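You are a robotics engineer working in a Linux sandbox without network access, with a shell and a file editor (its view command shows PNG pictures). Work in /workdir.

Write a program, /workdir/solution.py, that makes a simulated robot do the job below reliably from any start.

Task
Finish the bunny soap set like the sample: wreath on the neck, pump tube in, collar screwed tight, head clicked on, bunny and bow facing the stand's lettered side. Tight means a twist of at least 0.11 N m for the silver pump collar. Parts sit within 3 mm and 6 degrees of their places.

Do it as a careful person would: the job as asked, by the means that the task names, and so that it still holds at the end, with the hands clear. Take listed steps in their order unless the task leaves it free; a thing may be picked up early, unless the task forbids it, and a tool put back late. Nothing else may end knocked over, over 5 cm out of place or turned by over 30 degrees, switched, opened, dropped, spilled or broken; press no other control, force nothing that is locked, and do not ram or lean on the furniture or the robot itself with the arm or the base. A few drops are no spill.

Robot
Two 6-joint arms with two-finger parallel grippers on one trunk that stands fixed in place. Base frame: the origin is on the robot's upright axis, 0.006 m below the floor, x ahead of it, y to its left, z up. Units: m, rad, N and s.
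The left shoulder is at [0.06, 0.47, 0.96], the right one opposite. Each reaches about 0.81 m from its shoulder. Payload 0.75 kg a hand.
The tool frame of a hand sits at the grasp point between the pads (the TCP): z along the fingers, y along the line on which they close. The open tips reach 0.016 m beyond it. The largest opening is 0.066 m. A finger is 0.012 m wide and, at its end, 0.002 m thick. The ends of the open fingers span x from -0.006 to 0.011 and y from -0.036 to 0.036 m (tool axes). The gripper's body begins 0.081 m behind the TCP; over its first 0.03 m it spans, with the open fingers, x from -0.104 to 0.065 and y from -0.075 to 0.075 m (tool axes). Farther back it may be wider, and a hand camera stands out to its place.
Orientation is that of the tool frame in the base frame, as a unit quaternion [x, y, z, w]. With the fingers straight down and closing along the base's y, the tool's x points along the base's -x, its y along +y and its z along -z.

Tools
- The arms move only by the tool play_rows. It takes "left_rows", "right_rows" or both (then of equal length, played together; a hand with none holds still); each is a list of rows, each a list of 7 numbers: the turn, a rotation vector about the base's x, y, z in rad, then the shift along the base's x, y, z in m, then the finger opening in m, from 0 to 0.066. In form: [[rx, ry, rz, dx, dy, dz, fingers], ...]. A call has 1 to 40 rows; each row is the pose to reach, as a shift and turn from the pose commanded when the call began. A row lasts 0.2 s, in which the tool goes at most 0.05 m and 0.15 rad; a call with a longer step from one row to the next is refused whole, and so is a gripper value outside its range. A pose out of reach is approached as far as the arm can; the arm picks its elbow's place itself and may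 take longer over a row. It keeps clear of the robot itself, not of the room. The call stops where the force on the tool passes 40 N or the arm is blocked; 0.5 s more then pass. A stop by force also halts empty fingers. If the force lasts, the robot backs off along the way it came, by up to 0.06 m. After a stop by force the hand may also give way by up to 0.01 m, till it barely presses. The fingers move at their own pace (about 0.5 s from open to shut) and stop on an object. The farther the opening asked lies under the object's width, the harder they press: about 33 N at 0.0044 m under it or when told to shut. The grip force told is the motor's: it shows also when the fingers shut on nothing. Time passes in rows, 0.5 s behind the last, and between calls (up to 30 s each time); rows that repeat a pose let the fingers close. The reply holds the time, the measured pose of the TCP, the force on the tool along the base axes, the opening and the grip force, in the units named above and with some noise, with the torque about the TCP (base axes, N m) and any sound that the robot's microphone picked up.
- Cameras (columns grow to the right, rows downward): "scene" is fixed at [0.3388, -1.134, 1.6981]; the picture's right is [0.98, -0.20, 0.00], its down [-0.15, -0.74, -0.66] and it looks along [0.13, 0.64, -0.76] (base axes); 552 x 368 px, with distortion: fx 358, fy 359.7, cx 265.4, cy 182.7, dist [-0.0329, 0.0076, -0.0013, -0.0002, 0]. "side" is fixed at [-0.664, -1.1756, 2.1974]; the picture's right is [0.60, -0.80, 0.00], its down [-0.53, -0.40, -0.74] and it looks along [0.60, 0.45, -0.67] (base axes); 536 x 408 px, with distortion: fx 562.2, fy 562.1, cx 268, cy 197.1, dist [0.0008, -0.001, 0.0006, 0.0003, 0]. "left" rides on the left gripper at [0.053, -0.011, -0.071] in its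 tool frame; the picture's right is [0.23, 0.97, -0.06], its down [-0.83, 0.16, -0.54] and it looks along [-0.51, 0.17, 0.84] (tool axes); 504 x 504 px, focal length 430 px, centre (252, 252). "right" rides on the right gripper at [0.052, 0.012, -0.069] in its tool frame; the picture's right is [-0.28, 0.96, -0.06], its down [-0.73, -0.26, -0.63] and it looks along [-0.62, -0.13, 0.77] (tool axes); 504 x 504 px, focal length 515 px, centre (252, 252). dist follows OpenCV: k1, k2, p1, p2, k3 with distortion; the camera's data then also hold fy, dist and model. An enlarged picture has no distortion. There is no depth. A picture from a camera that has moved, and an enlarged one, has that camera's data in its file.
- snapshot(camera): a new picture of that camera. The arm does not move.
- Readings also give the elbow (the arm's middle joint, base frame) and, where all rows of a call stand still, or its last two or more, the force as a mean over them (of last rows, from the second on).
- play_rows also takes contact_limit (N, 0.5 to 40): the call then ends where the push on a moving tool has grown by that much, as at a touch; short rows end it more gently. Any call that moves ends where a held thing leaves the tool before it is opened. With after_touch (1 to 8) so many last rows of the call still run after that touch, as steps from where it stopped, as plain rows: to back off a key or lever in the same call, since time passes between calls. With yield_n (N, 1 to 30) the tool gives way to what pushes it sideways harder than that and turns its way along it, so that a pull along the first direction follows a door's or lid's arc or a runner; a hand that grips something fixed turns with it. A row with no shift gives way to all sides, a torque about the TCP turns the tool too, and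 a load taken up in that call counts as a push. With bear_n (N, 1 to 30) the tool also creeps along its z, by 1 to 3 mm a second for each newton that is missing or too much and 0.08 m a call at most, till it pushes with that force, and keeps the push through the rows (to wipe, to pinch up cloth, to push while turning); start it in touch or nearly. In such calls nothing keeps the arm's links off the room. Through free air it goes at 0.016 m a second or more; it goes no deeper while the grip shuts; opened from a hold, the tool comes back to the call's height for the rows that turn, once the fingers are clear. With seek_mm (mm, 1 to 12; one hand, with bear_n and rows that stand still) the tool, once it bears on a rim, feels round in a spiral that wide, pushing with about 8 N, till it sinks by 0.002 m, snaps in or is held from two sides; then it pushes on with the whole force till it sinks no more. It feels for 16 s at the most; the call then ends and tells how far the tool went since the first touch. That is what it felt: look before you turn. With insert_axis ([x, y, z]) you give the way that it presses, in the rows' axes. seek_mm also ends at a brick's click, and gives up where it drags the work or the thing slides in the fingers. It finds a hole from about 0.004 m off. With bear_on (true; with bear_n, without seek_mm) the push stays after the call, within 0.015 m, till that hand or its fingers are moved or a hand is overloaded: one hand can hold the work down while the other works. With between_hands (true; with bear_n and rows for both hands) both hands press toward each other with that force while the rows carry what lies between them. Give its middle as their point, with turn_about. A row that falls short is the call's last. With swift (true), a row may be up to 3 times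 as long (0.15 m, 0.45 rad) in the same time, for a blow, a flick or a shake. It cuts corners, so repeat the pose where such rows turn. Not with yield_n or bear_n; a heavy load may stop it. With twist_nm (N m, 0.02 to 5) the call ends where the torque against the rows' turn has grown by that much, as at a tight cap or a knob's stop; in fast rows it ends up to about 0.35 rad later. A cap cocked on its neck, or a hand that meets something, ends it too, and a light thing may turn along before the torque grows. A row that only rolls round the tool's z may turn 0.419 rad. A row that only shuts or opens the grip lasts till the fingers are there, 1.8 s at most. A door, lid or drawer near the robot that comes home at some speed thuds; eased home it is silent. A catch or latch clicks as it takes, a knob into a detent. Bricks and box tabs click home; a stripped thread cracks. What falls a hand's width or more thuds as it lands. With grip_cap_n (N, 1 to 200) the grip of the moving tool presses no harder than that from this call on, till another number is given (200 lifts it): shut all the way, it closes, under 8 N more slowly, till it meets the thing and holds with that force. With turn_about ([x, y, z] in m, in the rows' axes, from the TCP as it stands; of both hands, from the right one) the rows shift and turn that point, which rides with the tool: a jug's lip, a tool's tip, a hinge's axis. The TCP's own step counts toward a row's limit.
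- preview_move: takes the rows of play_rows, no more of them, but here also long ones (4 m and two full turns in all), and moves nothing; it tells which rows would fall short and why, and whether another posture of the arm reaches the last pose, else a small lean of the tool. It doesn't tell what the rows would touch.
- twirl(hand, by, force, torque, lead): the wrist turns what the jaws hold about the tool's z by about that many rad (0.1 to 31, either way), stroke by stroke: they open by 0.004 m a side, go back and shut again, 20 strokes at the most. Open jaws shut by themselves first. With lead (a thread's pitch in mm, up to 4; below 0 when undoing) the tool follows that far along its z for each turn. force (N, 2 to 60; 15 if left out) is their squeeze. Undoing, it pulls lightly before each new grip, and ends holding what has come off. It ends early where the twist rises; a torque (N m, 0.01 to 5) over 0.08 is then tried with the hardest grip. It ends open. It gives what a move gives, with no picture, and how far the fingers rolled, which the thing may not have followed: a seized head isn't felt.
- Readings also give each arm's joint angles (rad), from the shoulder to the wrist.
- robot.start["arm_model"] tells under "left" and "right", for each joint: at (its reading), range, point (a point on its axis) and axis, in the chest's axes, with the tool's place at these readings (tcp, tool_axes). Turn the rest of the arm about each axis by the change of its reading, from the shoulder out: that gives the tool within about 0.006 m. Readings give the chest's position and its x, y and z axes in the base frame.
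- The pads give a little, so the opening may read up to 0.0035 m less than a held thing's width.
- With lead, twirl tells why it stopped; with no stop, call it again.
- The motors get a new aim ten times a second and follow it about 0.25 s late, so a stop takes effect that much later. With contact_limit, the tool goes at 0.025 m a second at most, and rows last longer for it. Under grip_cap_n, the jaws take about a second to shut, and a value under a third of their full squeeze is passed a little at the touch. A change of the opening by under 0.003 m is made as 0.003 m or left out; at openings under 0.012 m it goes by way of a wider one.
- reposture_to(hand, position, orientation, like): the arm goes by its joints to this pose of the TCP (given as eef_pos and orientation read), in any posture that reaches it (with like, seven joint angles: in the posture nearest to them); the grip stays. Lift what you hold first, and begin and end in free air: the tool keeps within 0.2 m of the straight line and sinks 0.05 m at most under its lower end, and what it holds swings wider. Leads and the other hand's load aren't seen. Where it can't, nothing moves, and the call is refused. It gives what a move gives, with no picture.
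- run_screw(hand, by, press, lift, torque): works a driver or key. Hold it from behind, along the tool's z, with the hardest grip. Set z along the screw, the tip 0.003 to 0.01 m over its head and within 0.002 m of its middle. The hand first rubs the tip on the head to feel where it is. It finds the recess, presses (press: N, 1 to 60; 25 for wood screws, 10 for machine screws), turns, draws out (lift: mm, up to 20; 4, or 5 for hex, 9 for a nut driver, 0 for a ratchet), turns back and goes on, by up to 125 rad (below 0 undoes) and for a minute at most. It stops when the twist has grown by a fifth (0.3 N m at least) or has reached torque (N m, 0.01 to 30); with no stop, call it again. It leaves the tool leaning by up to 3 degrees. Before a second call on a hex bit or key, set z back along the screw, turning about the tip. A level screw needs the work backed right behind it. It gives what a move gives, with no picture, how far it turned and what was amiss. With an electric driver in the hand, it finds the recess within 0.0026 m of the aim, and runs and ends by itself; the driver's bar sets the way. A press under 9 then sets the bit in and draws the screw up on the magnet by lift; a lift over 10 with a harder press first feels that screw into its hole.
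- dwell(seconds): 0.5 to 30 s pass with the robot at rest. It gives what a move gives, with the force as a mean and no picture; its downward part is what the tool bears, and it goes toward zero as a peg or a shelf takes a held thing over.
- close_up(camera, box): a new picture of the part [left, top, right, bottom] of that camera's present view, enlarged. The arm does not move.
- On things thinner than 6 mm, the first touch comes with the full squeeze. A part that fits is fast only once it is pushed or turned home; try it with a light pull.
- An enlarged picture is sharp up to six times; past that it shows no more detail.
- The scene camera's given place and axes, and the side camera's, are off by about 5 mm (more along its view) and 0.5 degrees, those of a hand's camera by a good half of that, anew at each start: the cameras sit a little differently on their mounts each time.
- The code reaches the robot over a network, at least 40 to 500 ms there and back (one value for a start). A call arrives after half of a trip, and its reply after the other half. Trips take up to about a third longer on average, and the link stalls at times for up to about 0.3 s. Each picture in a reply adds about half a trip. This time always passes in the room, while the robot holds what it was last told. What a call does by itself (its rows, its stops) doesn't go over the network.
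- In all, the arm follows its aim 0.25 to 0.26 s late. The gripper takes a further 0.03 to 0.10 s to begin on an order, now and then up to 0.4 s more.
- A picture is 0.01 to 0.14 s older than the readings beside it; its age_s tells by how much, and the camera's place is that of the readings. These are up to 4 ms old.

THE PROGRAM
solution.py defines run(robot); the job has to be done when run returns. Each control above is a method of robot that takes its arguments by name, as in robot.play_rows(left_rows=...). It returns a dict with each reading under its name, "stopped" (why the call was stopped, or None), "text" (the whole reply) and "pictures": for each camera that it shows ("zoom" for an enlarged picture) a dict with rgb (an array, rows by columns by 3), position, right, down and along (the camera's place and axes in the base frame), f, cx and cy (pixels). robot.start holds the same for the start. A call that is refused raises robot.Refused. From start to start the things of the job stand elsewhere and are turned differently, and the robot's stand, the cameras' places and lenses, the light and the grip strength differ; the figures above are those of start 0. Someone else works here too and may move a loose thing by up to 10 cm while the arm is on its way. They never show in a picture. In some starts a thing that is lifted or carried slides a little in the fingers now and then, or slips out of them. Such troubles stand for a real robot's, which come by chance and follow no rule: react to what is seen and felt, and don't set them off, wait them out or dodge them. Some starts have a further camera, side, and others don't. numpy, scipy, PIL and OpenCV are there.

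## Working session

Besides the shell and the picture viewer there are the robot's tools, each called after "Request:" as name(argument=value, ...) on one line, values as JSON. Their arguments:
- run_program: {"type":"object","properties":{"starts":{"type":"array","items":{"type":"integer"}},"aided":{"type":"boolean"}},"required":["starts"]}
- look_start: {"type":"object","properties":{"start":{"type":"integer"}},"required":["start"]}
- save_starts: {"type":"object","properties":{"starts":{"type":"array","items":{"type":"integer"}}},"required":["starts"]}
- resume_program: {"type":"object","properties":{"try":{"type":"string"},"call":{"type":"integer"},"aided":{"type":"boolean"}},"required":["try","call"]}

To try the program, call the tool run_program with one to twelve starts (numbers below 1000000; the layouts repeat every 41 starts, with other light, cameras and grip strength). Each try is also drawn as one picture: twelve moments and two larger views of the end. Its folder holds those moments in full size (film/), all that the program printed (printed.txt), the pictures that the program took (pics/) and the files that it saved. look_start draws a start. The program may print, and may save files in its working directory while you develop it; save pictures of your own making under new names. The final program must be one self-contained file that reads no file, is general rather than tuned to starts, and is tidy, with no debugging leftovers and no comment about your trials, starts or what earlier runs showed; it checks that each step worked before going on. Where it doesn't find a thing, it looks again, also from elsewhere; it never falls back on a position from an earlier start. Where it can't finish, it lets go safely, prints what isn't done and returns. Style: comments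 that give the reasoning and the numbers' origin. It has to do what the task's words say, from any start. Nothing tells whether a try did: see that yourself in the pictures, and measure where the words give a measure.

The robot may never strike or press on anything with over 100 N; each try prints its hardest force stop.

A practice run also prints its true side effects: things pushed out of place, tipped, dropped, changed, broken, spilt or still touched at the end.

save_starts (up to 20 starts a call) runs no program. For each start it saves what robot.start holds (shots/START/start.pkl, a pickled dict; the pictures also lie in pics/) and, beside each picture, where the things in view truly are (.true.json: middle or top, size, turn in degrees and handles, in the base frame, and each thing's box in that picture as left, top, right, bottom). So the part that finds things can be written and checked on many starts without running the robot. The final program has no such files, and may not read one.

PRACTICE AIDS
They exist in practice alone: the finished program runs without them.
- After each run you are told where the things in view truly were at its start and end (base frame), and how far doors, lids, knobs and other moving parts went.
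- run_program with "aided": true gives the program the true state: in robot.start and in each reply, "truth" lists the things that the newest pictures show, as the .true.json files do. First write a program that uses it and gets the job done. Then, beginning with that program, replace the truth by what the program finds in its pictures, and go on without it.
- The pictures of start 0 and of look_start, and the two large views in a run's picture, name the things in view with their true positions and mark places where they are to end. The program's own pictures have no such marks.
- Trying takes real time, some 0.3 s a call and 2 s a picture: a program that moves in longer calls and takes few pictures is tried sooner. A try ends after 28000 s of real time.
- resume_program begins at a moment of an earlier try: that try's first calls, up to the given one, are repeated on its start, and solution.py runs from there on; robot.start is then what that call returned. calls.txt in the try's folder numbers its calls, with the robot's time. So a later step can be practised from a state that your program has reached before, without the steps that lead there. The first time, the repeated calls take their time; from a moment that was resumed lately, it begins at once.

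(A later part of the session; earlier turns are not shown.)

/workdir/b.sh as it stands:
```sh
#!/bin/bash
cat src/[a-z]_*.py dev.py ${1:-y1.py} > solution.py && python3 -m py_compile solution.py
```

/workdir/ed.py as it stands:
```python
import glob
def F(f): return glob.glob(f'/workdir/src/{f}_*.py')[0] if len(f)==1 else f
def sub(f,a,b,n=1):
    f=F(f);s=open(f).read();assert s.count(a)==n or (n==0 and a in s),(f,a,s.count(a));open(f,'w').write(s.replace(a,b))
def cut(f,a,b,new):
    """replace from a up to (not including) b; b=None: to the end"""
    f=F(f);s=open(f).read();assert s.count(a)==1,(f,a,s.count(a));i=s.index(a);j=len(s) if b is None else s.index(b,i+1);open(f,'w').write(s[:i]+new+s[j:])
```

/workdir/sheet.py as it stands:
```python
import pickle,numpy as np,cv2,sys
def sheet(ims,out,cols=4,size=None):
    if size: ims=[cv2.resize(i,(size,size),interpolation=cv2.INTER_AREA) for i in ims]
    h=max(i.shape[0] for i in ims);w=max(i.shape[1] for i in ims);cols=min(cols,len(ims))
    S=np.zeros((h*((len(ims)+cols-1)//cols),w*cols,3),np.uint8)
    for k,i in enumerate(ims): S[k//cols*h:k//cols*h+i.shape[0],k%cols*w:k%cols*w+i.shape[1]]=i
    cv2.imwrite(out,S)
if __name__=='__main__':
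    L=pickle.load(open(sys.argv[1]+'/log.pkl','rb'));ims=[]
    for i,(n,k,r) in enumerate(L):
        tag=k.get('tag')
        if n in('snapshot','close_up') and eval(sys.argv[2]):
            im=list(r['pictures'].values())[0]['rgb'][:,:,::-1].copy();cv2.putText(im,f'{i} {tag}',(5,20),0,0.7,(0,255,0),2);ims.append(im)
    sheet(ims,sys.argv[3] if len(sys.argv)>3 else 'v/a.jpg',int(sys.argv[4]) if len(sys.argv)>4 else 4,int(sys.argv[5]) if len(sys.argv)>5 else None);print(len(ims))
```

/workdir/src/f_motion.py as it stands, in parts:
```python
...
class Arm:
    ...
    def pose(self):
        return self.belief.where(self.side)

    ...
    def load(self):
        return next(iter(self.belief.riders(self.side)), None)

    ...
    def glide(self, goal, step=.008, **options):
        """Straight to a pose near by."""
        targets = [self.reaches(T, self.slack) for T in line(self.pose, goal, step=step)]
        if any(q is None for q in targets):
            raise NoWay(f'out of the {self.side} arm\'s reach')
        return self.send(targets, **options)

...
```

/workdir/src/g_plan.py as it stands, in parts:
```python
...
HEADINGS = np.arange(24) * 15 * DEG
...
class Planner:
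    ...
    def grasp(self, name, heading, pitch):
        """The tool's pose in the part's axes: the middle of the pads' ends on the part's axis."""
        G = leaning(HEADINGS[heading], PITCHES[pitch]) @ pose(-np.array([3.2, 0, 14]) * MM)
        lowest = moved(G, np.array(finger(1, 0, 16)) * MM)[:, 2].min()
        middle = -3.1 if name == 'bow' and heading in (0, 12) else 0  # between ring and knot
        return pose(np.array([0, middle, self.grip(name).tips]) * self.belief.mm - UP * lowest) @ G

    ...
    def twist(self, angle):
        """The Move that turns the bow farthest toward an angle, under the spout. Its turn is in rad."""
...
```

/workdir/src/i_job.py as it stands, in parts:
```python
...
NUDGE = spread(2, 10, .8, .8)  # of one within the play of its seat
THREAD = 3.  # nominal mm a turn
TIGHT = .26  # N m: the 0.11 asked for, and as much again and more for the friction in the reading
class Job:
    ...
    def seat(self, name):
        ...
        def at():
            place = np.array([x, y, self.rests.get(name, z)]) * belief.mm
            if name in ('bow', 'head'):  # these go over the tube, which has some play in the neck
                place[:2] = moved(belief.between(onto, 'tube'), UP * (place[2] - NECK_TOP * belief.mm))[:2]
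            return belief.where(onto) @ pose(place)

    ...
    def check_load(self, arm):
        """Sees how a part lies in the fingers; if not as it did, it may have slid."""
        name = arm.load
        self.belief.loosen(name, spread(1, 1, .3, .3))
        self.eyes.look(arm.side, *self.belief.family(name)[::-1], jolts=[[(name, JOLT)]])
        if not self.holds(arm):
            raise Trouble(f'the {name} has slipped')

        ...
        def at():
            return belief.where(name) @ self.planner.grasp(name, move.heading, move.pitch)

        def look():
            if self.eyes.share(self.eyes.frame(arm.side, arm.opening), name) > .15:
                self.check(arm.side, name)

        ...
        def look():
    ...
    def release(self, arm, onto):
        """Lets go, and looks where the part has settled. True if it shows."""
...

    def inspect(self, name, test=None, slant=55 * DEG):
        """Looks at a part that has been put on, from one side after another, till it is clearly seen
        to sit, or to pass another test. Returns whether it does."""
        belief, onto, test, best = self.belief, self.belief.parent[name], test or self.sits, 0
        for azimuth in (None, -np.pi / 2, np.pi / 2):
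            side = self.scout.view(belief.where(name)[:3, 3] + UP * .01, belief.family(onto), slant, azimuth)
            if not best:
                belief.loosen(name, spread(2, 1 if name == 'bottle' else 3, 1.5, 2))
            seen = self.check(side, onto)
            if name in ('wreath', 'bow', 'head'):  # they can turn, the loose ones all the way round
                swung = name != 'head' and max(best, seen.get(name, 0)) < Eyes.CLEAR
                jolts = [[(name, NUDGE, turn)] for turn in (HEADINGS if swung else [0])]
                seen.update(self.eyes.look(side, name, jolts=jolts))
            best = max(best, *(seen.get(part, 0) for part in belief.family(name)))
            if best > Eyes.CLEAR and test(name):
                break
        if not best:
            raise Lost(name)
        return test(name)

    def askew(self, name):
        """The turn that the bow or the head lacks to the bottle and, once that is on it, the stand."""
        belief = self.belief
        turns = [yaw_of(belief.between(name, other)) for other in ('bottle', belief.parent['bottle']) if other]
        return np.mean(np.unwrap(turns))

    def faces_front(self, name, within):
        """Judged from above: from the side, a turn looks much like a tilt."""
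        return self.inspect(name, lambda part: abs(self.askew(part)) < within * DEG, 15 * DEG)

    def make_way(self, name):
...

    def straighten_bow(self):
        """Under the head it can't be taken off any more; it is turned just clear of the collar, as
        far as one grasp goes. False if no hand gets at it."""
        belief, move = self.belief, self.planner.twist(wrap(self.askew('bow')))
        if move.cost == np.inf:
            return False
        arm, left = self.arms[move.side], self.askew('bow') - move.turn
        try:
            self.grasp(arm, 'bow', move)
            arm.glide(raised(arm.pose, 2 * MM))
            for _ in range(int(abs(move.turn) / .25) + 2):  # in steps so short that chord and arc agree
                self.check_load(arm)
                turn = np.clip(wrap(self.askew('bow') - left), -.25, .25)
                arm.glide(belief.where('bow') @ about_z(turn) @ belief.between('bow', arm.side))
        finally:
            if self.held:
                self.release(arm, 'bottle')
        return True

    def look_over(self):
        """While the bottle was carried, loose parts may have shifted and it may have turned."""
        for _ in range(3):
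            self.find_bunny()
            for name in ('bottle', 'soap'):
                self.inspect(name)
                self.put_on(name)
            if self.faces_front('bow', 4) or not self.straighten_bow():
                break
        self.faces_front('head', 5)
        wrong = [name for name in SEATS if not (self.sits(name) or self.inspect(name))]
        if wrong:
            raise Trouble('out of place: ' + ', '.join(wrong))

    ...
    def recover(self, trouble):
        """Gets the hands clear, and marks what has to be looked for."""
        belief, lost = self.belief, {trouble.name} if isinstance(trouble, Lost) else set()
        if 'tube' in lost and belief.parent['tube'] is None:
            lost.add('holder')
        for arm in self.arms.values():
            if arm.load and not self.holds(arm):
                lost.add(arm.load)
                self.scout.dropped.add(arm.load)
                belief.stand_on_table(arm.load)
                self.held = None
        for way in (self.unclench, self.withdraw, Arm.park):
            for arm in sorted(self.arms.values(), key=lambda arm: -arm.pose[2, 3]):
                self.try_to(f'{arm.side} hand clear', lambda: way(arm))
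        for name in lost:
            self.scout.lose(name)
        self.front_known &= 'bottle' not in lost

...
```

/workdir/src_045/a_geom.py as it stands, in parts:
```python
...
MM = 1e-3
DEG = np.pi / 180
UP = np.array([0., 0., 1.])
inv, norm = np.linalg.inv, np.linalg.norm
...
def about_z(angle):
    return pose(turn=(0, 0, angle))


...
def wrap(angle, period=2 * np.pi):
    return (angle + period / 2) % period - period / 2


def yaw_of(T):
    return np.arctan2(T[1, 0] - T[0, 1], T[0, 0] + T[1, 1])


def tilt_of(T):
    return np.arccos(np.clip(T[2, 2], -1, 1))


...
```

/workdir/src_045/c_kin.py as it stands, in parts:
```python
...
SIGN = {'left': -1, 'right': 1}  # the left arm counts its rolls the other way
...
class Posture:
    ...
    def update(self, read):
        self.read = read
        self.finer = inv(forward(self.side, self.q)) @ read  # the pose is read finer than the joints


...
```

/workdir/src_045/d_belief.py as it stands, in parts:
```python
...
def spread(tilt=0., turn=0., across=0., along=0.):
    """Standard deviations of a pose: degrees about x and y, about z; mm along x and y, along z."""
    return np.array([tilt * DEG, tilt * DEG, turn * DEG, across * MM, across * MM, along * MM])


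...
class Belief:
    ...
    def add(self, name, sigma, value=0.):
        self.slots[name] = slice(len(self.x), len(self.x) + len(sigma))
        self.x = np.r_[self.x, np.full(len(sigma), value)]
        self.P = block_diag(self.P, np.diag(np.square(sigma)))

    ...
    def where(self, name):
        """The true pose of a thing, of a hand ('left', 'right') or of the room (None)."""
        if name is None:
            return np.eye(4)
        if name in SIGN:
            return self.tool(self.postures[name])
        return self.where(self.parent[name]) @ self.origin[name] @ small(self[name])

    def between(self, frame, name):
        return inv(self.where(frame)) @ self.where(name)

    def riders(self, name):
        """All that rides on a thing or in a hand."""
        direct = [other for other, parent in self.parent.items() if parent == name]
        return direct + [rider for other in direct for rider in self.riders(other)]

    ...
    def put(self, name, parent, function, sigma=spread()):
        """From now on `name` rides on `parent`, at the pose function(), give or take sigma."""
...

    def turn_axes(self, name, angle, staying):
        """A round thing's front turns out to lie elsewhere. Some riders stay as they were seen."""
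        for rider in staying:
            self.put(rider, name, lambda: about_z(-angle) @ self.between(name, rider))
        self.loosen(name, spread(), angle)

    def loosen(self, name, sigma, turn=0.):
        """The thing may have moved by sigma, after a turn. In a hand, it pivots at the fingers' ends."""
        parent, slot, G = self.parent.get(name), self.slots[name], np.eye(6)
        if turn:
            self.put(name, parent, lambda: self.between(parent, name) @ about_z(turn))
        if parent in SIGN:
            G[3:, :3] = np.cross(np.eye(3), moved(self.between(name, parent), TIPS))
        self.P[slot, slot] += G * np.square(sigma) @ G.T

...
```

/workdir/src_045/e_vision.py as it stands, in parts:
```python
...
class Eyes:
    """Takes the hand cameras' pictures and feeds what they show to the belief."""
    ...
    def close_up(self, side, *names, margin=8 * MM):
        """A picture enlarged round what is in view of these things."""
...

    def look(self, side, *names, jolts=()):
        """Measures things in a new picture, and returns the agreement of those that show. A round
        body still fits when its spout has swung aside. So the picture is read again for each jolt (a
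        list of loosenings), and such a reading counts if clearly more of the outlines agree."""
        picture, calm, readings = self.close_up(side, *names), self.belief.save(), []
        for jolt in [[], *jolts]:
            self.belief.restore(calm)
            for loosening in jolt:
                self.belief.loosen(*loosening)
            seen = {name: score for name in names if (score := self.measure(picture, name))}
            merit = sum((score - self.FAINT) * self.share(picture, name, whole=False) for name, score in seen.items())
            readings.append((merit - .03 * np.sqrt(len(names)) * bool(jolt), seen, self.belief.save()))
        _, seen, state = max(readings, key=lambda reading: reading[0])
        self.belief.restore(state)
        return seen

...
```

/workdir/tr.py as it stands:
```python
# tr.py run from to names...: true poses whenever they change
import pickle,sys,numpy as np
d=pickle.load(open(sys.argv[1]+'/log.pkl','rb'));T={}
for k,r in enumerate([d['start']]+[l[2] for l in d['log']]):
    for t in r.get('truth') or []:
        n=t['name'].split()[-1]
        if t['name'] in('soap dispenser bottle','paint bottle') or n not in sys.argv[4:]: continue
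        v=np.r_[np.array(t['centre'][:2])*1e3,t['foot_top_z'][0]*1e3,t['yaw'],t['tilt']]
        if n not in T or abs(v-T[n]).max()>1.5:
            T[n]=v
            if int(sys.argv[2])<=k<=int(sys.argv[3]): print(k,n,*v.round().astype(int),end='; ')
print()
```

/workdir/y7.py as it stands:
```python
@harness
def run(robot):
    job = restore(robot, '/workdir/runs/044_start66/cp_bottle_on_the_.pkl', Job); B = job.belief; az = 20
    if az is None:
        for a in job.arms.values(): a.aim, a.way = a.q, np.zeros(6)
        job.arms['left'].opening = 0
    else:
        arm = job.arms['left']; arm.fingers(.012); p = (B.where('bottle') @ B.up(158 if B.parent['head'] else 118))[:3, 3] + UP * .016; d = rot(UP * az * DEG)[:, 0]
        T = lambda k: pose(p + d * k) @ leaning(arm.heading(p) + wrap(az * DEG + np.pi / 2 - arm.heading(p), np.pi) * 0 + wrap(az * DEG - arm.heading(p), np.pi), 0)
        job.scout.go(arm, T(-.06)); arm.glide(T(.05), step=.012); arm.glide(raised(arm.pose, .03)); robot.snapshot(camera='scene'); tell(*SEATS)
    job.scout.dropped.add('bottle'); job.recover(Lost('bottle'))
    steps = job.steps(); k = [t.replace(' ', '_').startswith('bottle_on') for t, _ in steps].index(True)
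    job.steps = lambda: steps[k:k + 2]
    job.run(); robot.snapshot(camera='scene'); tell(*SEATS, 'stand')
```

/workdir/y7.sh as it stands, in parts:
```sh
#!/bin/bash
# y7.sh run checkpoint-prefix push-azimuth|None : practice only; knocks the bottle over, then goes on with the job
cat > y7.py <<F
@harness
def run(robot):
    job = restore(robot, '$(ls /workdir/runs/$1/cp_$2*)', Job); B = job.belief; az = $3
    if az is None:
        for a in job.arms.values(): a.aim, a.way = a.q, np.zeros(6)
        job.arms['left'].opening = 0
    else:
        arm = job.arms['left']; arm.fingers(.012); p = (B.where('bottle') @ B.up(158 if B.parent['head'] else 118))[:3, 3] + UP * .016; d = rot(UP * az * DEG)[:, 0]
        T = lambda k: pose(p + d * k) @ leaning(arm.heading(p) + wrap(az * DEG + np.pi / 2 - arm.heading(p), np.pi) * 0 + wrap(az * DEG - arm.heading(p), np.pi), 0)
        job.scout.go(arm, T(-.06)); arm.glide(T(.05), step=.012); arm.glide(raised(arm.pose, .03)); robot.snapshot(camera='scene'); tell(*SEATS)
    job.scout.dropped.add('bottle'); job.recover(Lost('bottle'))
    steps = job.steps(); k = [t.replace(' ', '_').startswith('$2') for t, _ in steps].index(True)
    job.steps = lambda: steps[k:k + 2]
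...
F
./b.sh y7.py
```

Request:
resume_program(try="044_start66", call=470, aided=true)

```text
start 66: the program ran to its end; ended at 1510 s after 442 calls; force stops 0; side effects: none; picture: runs/048_start66/film.png
truly, at the start (base frame, m): marble soap stand middle [0.417, 0.071, 0.759], turned -96.0 degrees; small bunny bottle middle [0.412, 0.226, 0.816], turned 27.0 degrees; paper rose wreath middle [0.309, 0.199, 0.756], turned -81.0 degrees; white pump tube middle [0.344, 0.309, 0.835], turned 158.0 degrees; purple satin bow middle [0.323, -0.186, 0.757], turned 24.0 degrees; oval guest soap middle [0.328, -0.065, 0.761], turned -3.0 degrees; silver pump collar middle [0.297, 0.08, 0.759], turned 153.0 degrees; silver pump head middle [0.282, -0.108, 0.76], turned -95.0 degrees; sample soap set middle [0.411, -0.175, 0.855], turned -87.0 degrees; tall pump holder middle [0.344, 0.309, 0.813], turned -89.0 degrees; scalloped paper plate middle [0.58, 0.203, 0.796], turned -61.0 degrees; paint bottle cap middle [0.508, 0.505, 0.984], turned -13.0 degrees; sealed sequin box middle [0.447, 0.408, 0.767], turned -75.0 degrees; paint bottle middle [0.508, 0.505, 0.94], turned -13.0 degrees; wrapped napkin pack middle [0.609, 0.217, 0.797], turned -61.0 degrees; black plastic tray middle [0.447, 0.408, 0.757], turned -75.0 degrees
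truly, at the end (base frame, m): marble soap stand middle [0.417, 0.071, 0.759], turned -96.0 degrees; small bunny bottle middle [0.291, 0.023, 0.816], turned 135.0 degrees; paper rose wreath middle [0.291, 0.022, 0.864], turned -40.0 degrees; white pump tube middle [0.291, 0.023, 0.842], turned -69.0 degrees; purple satin bow middle [0.293, 0.016, 0.898], turned 8.0 degrees; oval guest soap middle [0.413, 0.037, 0.77], turned 83.0 degrees; silver pump collar middle [0.291, 0.023, 0.878], turned -93.0 degrees; silver pump head middle [0.282, 0.035, 0.917], turned 128.0 degrees; paint bottle cap middle [0.508, 0.505, 0.984], turned -13.0 degrees; tall pump holder middle [0.344, 0.309, 0.813], turned -89.0 degrees; paint bottle middle [0.508, 0.505, 0.94], turned -13.0 degrees; glitter jar lid middle [0.382, 0.579, 0.875], turned -141.0 degrees; paint bottle cap middle [0.562, 0.508, 0.984], turned 24.0 degrees; paint bottle middle [0.562, 0.508, 0.94], turned 24.0 degrees; paint bottle cap middle [0.508, 0.505, 0.849], turned -22.0 degrees; sealed sequin box middle [0.447, 0.408, 0.767], turned -75.0 degrees
truly, parts that move: white craft case lid turns from 0 (shut) to 105 (open) degrees: -0 at the start, -0 to -0 on the way, -0 at the end
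bottle on the stand: the bow is not to be seen where it should be
bottle on the stand: not found: bow
bottle on the stand: not found: bow
bottle on the stand: not found: bow
bottle on the stand: not found: bow
Not done: bottle on the stand, all parts in their places
```

```bash
cd /workdir && R=runs/048_start66; grep -v " fit \| \. [lr] \| step \| trim \|< view\|< error\|seek bow" $R/dev.txt | cut -c1-150 | head -32; python3 tr.py $R 0 900 bow | cut -c1-700; n=$(grep "recover (the bow" $R/dev.txt | head -1 | cut -d' ' -f1); python3 - $R $n <<'E'
import pickle,sys,cv2,numpy as np
from sheet import sheet
best={}
for f in pickle.load(open(sys.argv[1]+'/fits.pkl','rb')):
    if f[1]=='bow' and int(sys.argv[2])-22<f[0]<=int(sys.argv[2]) and (f[0] not in best or (f[2] or 0)>(best[f[0]][2] or 0)): best[f[0]]=f
ims=[]
for n,name,sc,jpg,a,b in best.values():
    im=cv2.resize(cv2.imdecode(jpg,1),(504,504))
    for q in (b if b is not None else a): cv2.circle(im,tuple(q.astype(int)),2,(0,0,255),-1)
    cv2.putText(im,f'{n} {sc or 0:.2f}',(5,495),0,.9,(0,255,0),2);ims.append(im)
sheet(ims[-8:],'v/a.jpg',4,280)
E
```

```text
479    TRUE small bunny bottle [0.437, 0.218, 0.781] -90.0 86 [0.739, 0.822]
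479    TRUE paper rose wreath [0.491, 0.219, 0.783] 90.0 87 [0.745, 0.821]
479    TRUE white pump tube [0.462, 0.219, 0.783] 88.0 86 [0.76, 0.806]
479    TRUE purple satin bow [0.519, 0.214, 0.785] 60.0 84 [0.758, 0.811]
479    TRUE oval guest soap [0.413, 0.037, 0.77] 83.0 0 [0.76, 0.781]
479    TRUE silver pump collar [0.499, 0.219, 0.785] 83.0 86 [0.761, 0.809]
479    TRUE silver pump head [0.537, 0.206, 0.794] -94.0 84 [0.772, 0.816]
479 > recover (the bottle is not to be seen where it should be)
483 CHECKPOINT bottle_on_the_
490 seek bottle False [346.4 178.9 754.2] -35
490 seek fallen bottle True [452.3 214.3 754.2] 0
490 < choose (fallen bottle [275.   -5.9] None) = (left/h0/p-12/t0/c0.2 [275.   -5.9])
490 > grasp (left fallen bottle left/h0/p-12/t0/c0.2)
505 < sink ([458.7 214.5 788.7]) = -0.001538
509 > place (left fallen bottle [275.   -5.9] 0)
517 < sink ([291.   21.4 838. ]) = 9.743e-05
517 < sink ([291.   21.4 838. ]) = 9.743e-05
517 > release (left None)
519 > inspect (wreath)
526 < choose (bottle stand) = (left/h195/p0/t0/c0.0 stand)
530 < bunny (<<run_path>.Picture object at 0x7f0a4eec9a50>) = None
536 < bunny (<<run_path>.Picture object at 0x7f0a4c3d8150>) = 2.341
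536 > inspect (bow  0.2618)
551 twist 122 left 270 0 89 28.6
551 > grasp (left bow left/h270/p0/t23.258251038843337/c28.6)
557 > recover (the bow is not to be seen where it should be)
652 > recover (not found: bow)
737 > recover (not found: bow)
822 > recover (not found: bow)
907 > recover (not found: bow)
910 FAILED bottle on the stand ('stand', 0.417, 0.071, 0.751, -96.0, 0) ('bottle', 0.291, 0.023, 0.751, 135.0, 0)
910 > recover (None)
0 bow 343 179 887 -34 0; 7 bow 464 200 831 -47 53; 8 bow 519 214 758 60 84; 38 bow 527 219 785 89 90; 40 bow 297 17 919 10 22; 41 bow 292 17 913 9 23; 43 bow 290 18 900 8 23; 44 bow 291 17 893 8 23; 46 bow 290 17 886 8 23; 48 bow 293 16 885 8 23; 
```

View /workdir/v/a.jpg

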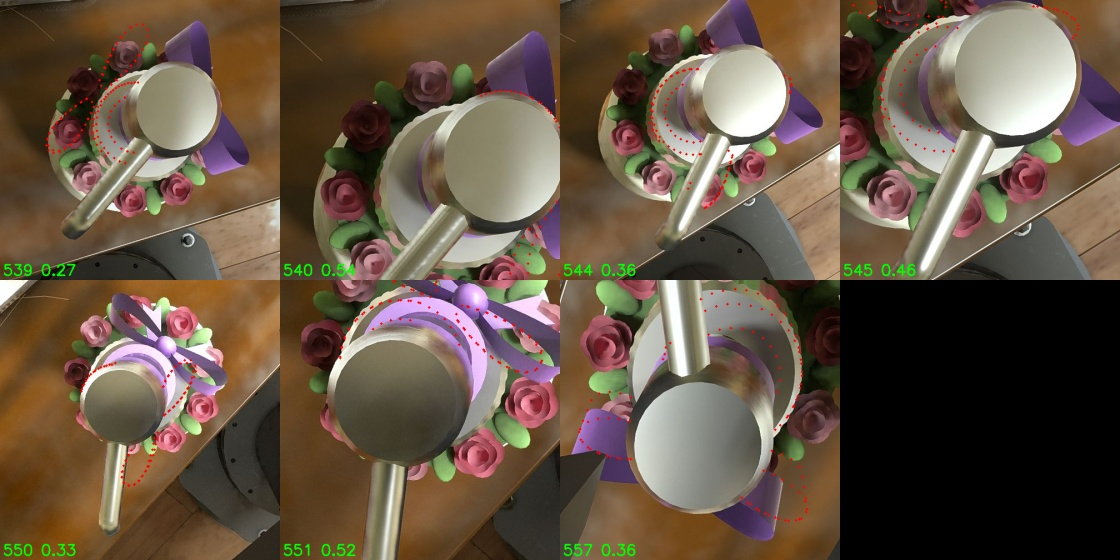

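```bash
cd /workdir && export OMP_NUM_THREADS=1; cat > /tmp/e.py <<'E'
from ed import *
cut('d','    def turn_axes(self','        if parent in SIGN:','''    def turn_axes(self, name, angle, staying):
        """A round thing's front turns out to lie elsewhere. Some riders stay as they were seen."""
        for rider in staying:
            self.put(rider, name, lambda: about_z(-angle) @ self.between(name, rider))
        self.loosen(name, spread(), about_z(angle))

    def loosen(self, name, sigma, jump=None):
        """The thing may have moved by sigma, after a jump. In a hand, it pivots at the fingers' ends."""
        parent, slot, G = self.parent.get(name), self.slots[name], np.eye(6)
        if jump is not None:
            self.put(name, parent, lambda: self.between(parent, name) @ jump)
''')
cut('i',"            if name in ('wreath', 'bow', 'head'):",'            best = max(best, *(','''            if name in ('wreath', 'bow') and max(best, seen.get(name, 0)) < Eyes.CLEAR:
                seen.update(self.eyes.look(side, name, jolts=self.swings(name), margin=18 * MM))
            elif name in ('bow', 'head'):
                seen.update(self.eyes.look(side, name, jolts=[[(name, NUDGE)]]))
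''')
sub('i','''    def inspect(self, name''','''    def swings(self, name):
        """The jolts of a loose ring: it may have swung any way round, and the bow may hang on the boss."""
        seated = inv(self.belief.where(name)) @ self.seat(name).at()
        tilts = [pose()] + [HUNG] * (name == 'bow')
        return [[(name, NUDGE, seated @ about_z(turn) @ tilt)] for turn in HEADINGS for tilt in tilts]

    def inspect(self, name''')
sub('i','''THREAD = 3.''','''HUNG = pose((0, 0, .007), (23 * DEG, 0, 0))  # the bow with its back on the boss and its loops on the collar
THREAD = 3.''')
sub('e','''    def look(self, side, *names, jolts=()):''','''    def look(self, side, *names, jolts=(), margin=8 * MM):''')
sub('e','''picture, calm, readings = self.close_up(side, *names), self''','''picture, calm, readings = self.close_up(side, *names, margin=margin), self''')
cut('i','    def straighten_bow(self','    def look_over(self','''    def straighten_bow(self):
        """Under the head it can't be taken off any more. It is drawn back off the boss if it hangs
        there, or else turned just clear of the collar, as far as one grasp goes. False if no hand gets at it."""
        belief, hung = self.belief, tilt_of(self.belief.where('bow')) > tilt_of(HUNG) / 2
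        move = self.planner.twist(0 if hung else wrap(self.askew('bow')))
        if move.cost == np.inf:
            return False
        arm, left = self.arms[move.side], self.askew('bow') - move.turn
        try:
            self.grasp(arm, 'bow', move)
            arm.glide(belief.where('bow') @ pose((0, 3 * MM * hung, 2 * MM)) @ belief.between('bow', arm.side))
            for _ in range(int(abs(move.turn) / .25) + 2):  # in steps so short that chord and arc agree
                self.check_load(arm)
                yaw = yaw_of(belief.where('bow')) + np.clip(wrap(self.askew('bow') - left), -.25, .25)
                level = pose(self.seat('bow').at()[:3, 3] + UP * 2 * MM, UP * yaw)
                arm.glide(level @ belief.between('bow', arm.side))
        finally:
            if self.held:
                self.release(arm, 'bottle')
        return True

''')
sub('i','''            lost.add('holder')
''','''            lost.add('holder')
        if not self.rests:  # nothing comes off the bottle any more
            lost -= set(belief.riders('bottle'))
''')
sub('i','''        return self.inspect(name, lambda part: abs(self.askew(part)) < within * DEG, 15 * DEG)
''','''        def test(part):
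            return abs(self.askew(part)) < within * DEG and tilt_of(self.belief.where(part)) < tilt_of(HUNG) / 2

        return self.inspect(name, test, 15 * DEG)
''')
E
PYTHONPATH=. python3 /tmp/e.py; awk 'length>120' src/*.py; head -3 runs/048_start66/calls.txt; sed -n '480,484p' runs/048_start66/calls.txt; sed -i 's/        job.arms\[.left.\].opening = 0/        job.arms["left"].opening = job.arms["left"].posture.opening * (job.arms["left"].posture.opening > .003)/' y7.sh; ./y7.sh 048_start66 bottle_on None
```

```text
1 2.7 s play_rows
2 3.7 s play_rows
3 5.6 s play_rows
480 695.5 s play_rows
481 697.5 s play_rows
482 700.3 s play_rows
483 701.3 s play_rows
484 704.2 s play_rows
```

```bash
cd /workdir && ls && cat y7.sh fin.sh b.sh && wc -l src/*
```

```text
__pycache__
a1.py
a10.py
a2.py
a3.py
a4.py
a5.py
a6.py
a7.py
a8.py
a9.py
acc.py
b.sh
ba.py
d.sh
dev.py
dist.py
dl.py
ds
ds.py
ds1.txt
ds2.txt
e1.py
e2.py
e3.py
e4.py
e5.py
e6.py
e_vision.bak
ed.py
ev.py
f1.py
f10.py
f2.py
f3.py
f4.py
f5.py
f6.py
f7.py
f8.py
f9.py
fin.sh
fits.py
hz.py
jl.py
jumps.py
kinset.pkl
lay.py
lib.py
m3.sh
mm.sh
mock.py
mock2.py
mock3.py
mods.py
mont.py
par.json
pics
plot.py
rp.py
rp2.py
runs
s.sh
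sheet.py
shots
shp.py
shp2.py
sl.py
sl2.py
sl3.py
sol_y3.py
solution.py
src
src_040
src_045
start0
t1.py
t10.py
t11.py
t12.py
t13.py
t14.py
t15.py
t16.py
t17.py
t18.py
t19.py
t2.py
t20.py
t21.py
t22.py
t23.py
t24.py
t25.py
t26.py
t26.sh
t27.py
t28.py
t29.py
t3.py
t30.py
t31.py
t32.py
t33.py
t34.py
t35.py
t36.py
t4.py
t4.sh
t5.py
t6.py
t7.py
t8.py
t9.py
tr.py
v
x1.py
x2.py
x3.py
x4.py
x5.py
x6.py
x7.py
x8.py
x9.py
xlib.py
y1.py
y2.py
y3.py
y4.py
y5.py
y6.py
y7.py
y7.sh
yw.py
#!/bin/bash
# y7.sh run checkpoint-prefix push-azimuth|None : practice only; knocks the bottle over, then goes on with the job
cat > y7.py <<F
@harness
def run(robot):
    job = restore(robot, '$(ls /workdir/runs/$1/cp_$2*)', Job); B = job.belief; az = $3
    if az is None:
        for a in job.arms.values(): a.aim, a.way = a.q, np.zeros(6)
        job.arms["left"].opening = job.arms["left"].posture.opening * (job.arms["left"].posture.opening > .003)
    else:
        arm = job.arms['left']; arm.fingers(.012); p = (B.where('bottle') @ B.up(158 if B.parent['head'] else 118))[:3, 3] + UP * .016; d = rot(UP * az * DEG)[:, 0]
        T = lambda k: pose(p + d * k) @ leaning(arm.heading(p) + wrap(az * DEG + np.pi / 2 - arm.heading(p), np.pi) * 0 + wrap(az * DEG - arm.heading(p), np.pi), 0)
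        job.scout.go(arm, T(-.06)); arm.glide(T(.05), step=.012); arm.glide(raised(arm.pose, .03)); robot.snapshot(camera='scene'); tell(*SEATS)
    job.scout.dropped.add('bottle'); job.recover(Lost('bottle'))
    steps = job.steps(); k = [t.replace(' ', '_').startswith('$2') for t, _ in steps].index(True)
    job.steps = lambda: steps[k:k + 2]
    job.run(); robot.snapshot(camera='scene'); tell(*SEATS, 'stand')
F
./b.sh y7.py
#!/bin/bash
cat src/[a-z]_*.py > solution.py && python3 -m py_compile solution.py && md5sum solution.py
#!/bin/bash
cat src/[a-z]_*.py dev.py ${1:-y1.py} > solution.py && python3 -m py_compile solution.py
   229 src/a_geom.py
   127 src/b_parts.py
    78 src/c_kin.py
   161 src/d_belief.py
   353 src/e_vision.py
   383 src/f_motion.py
   329 src/g_plan.py
   213 src/h_scout.py
   548 src/i_job.py
  2421 total
```

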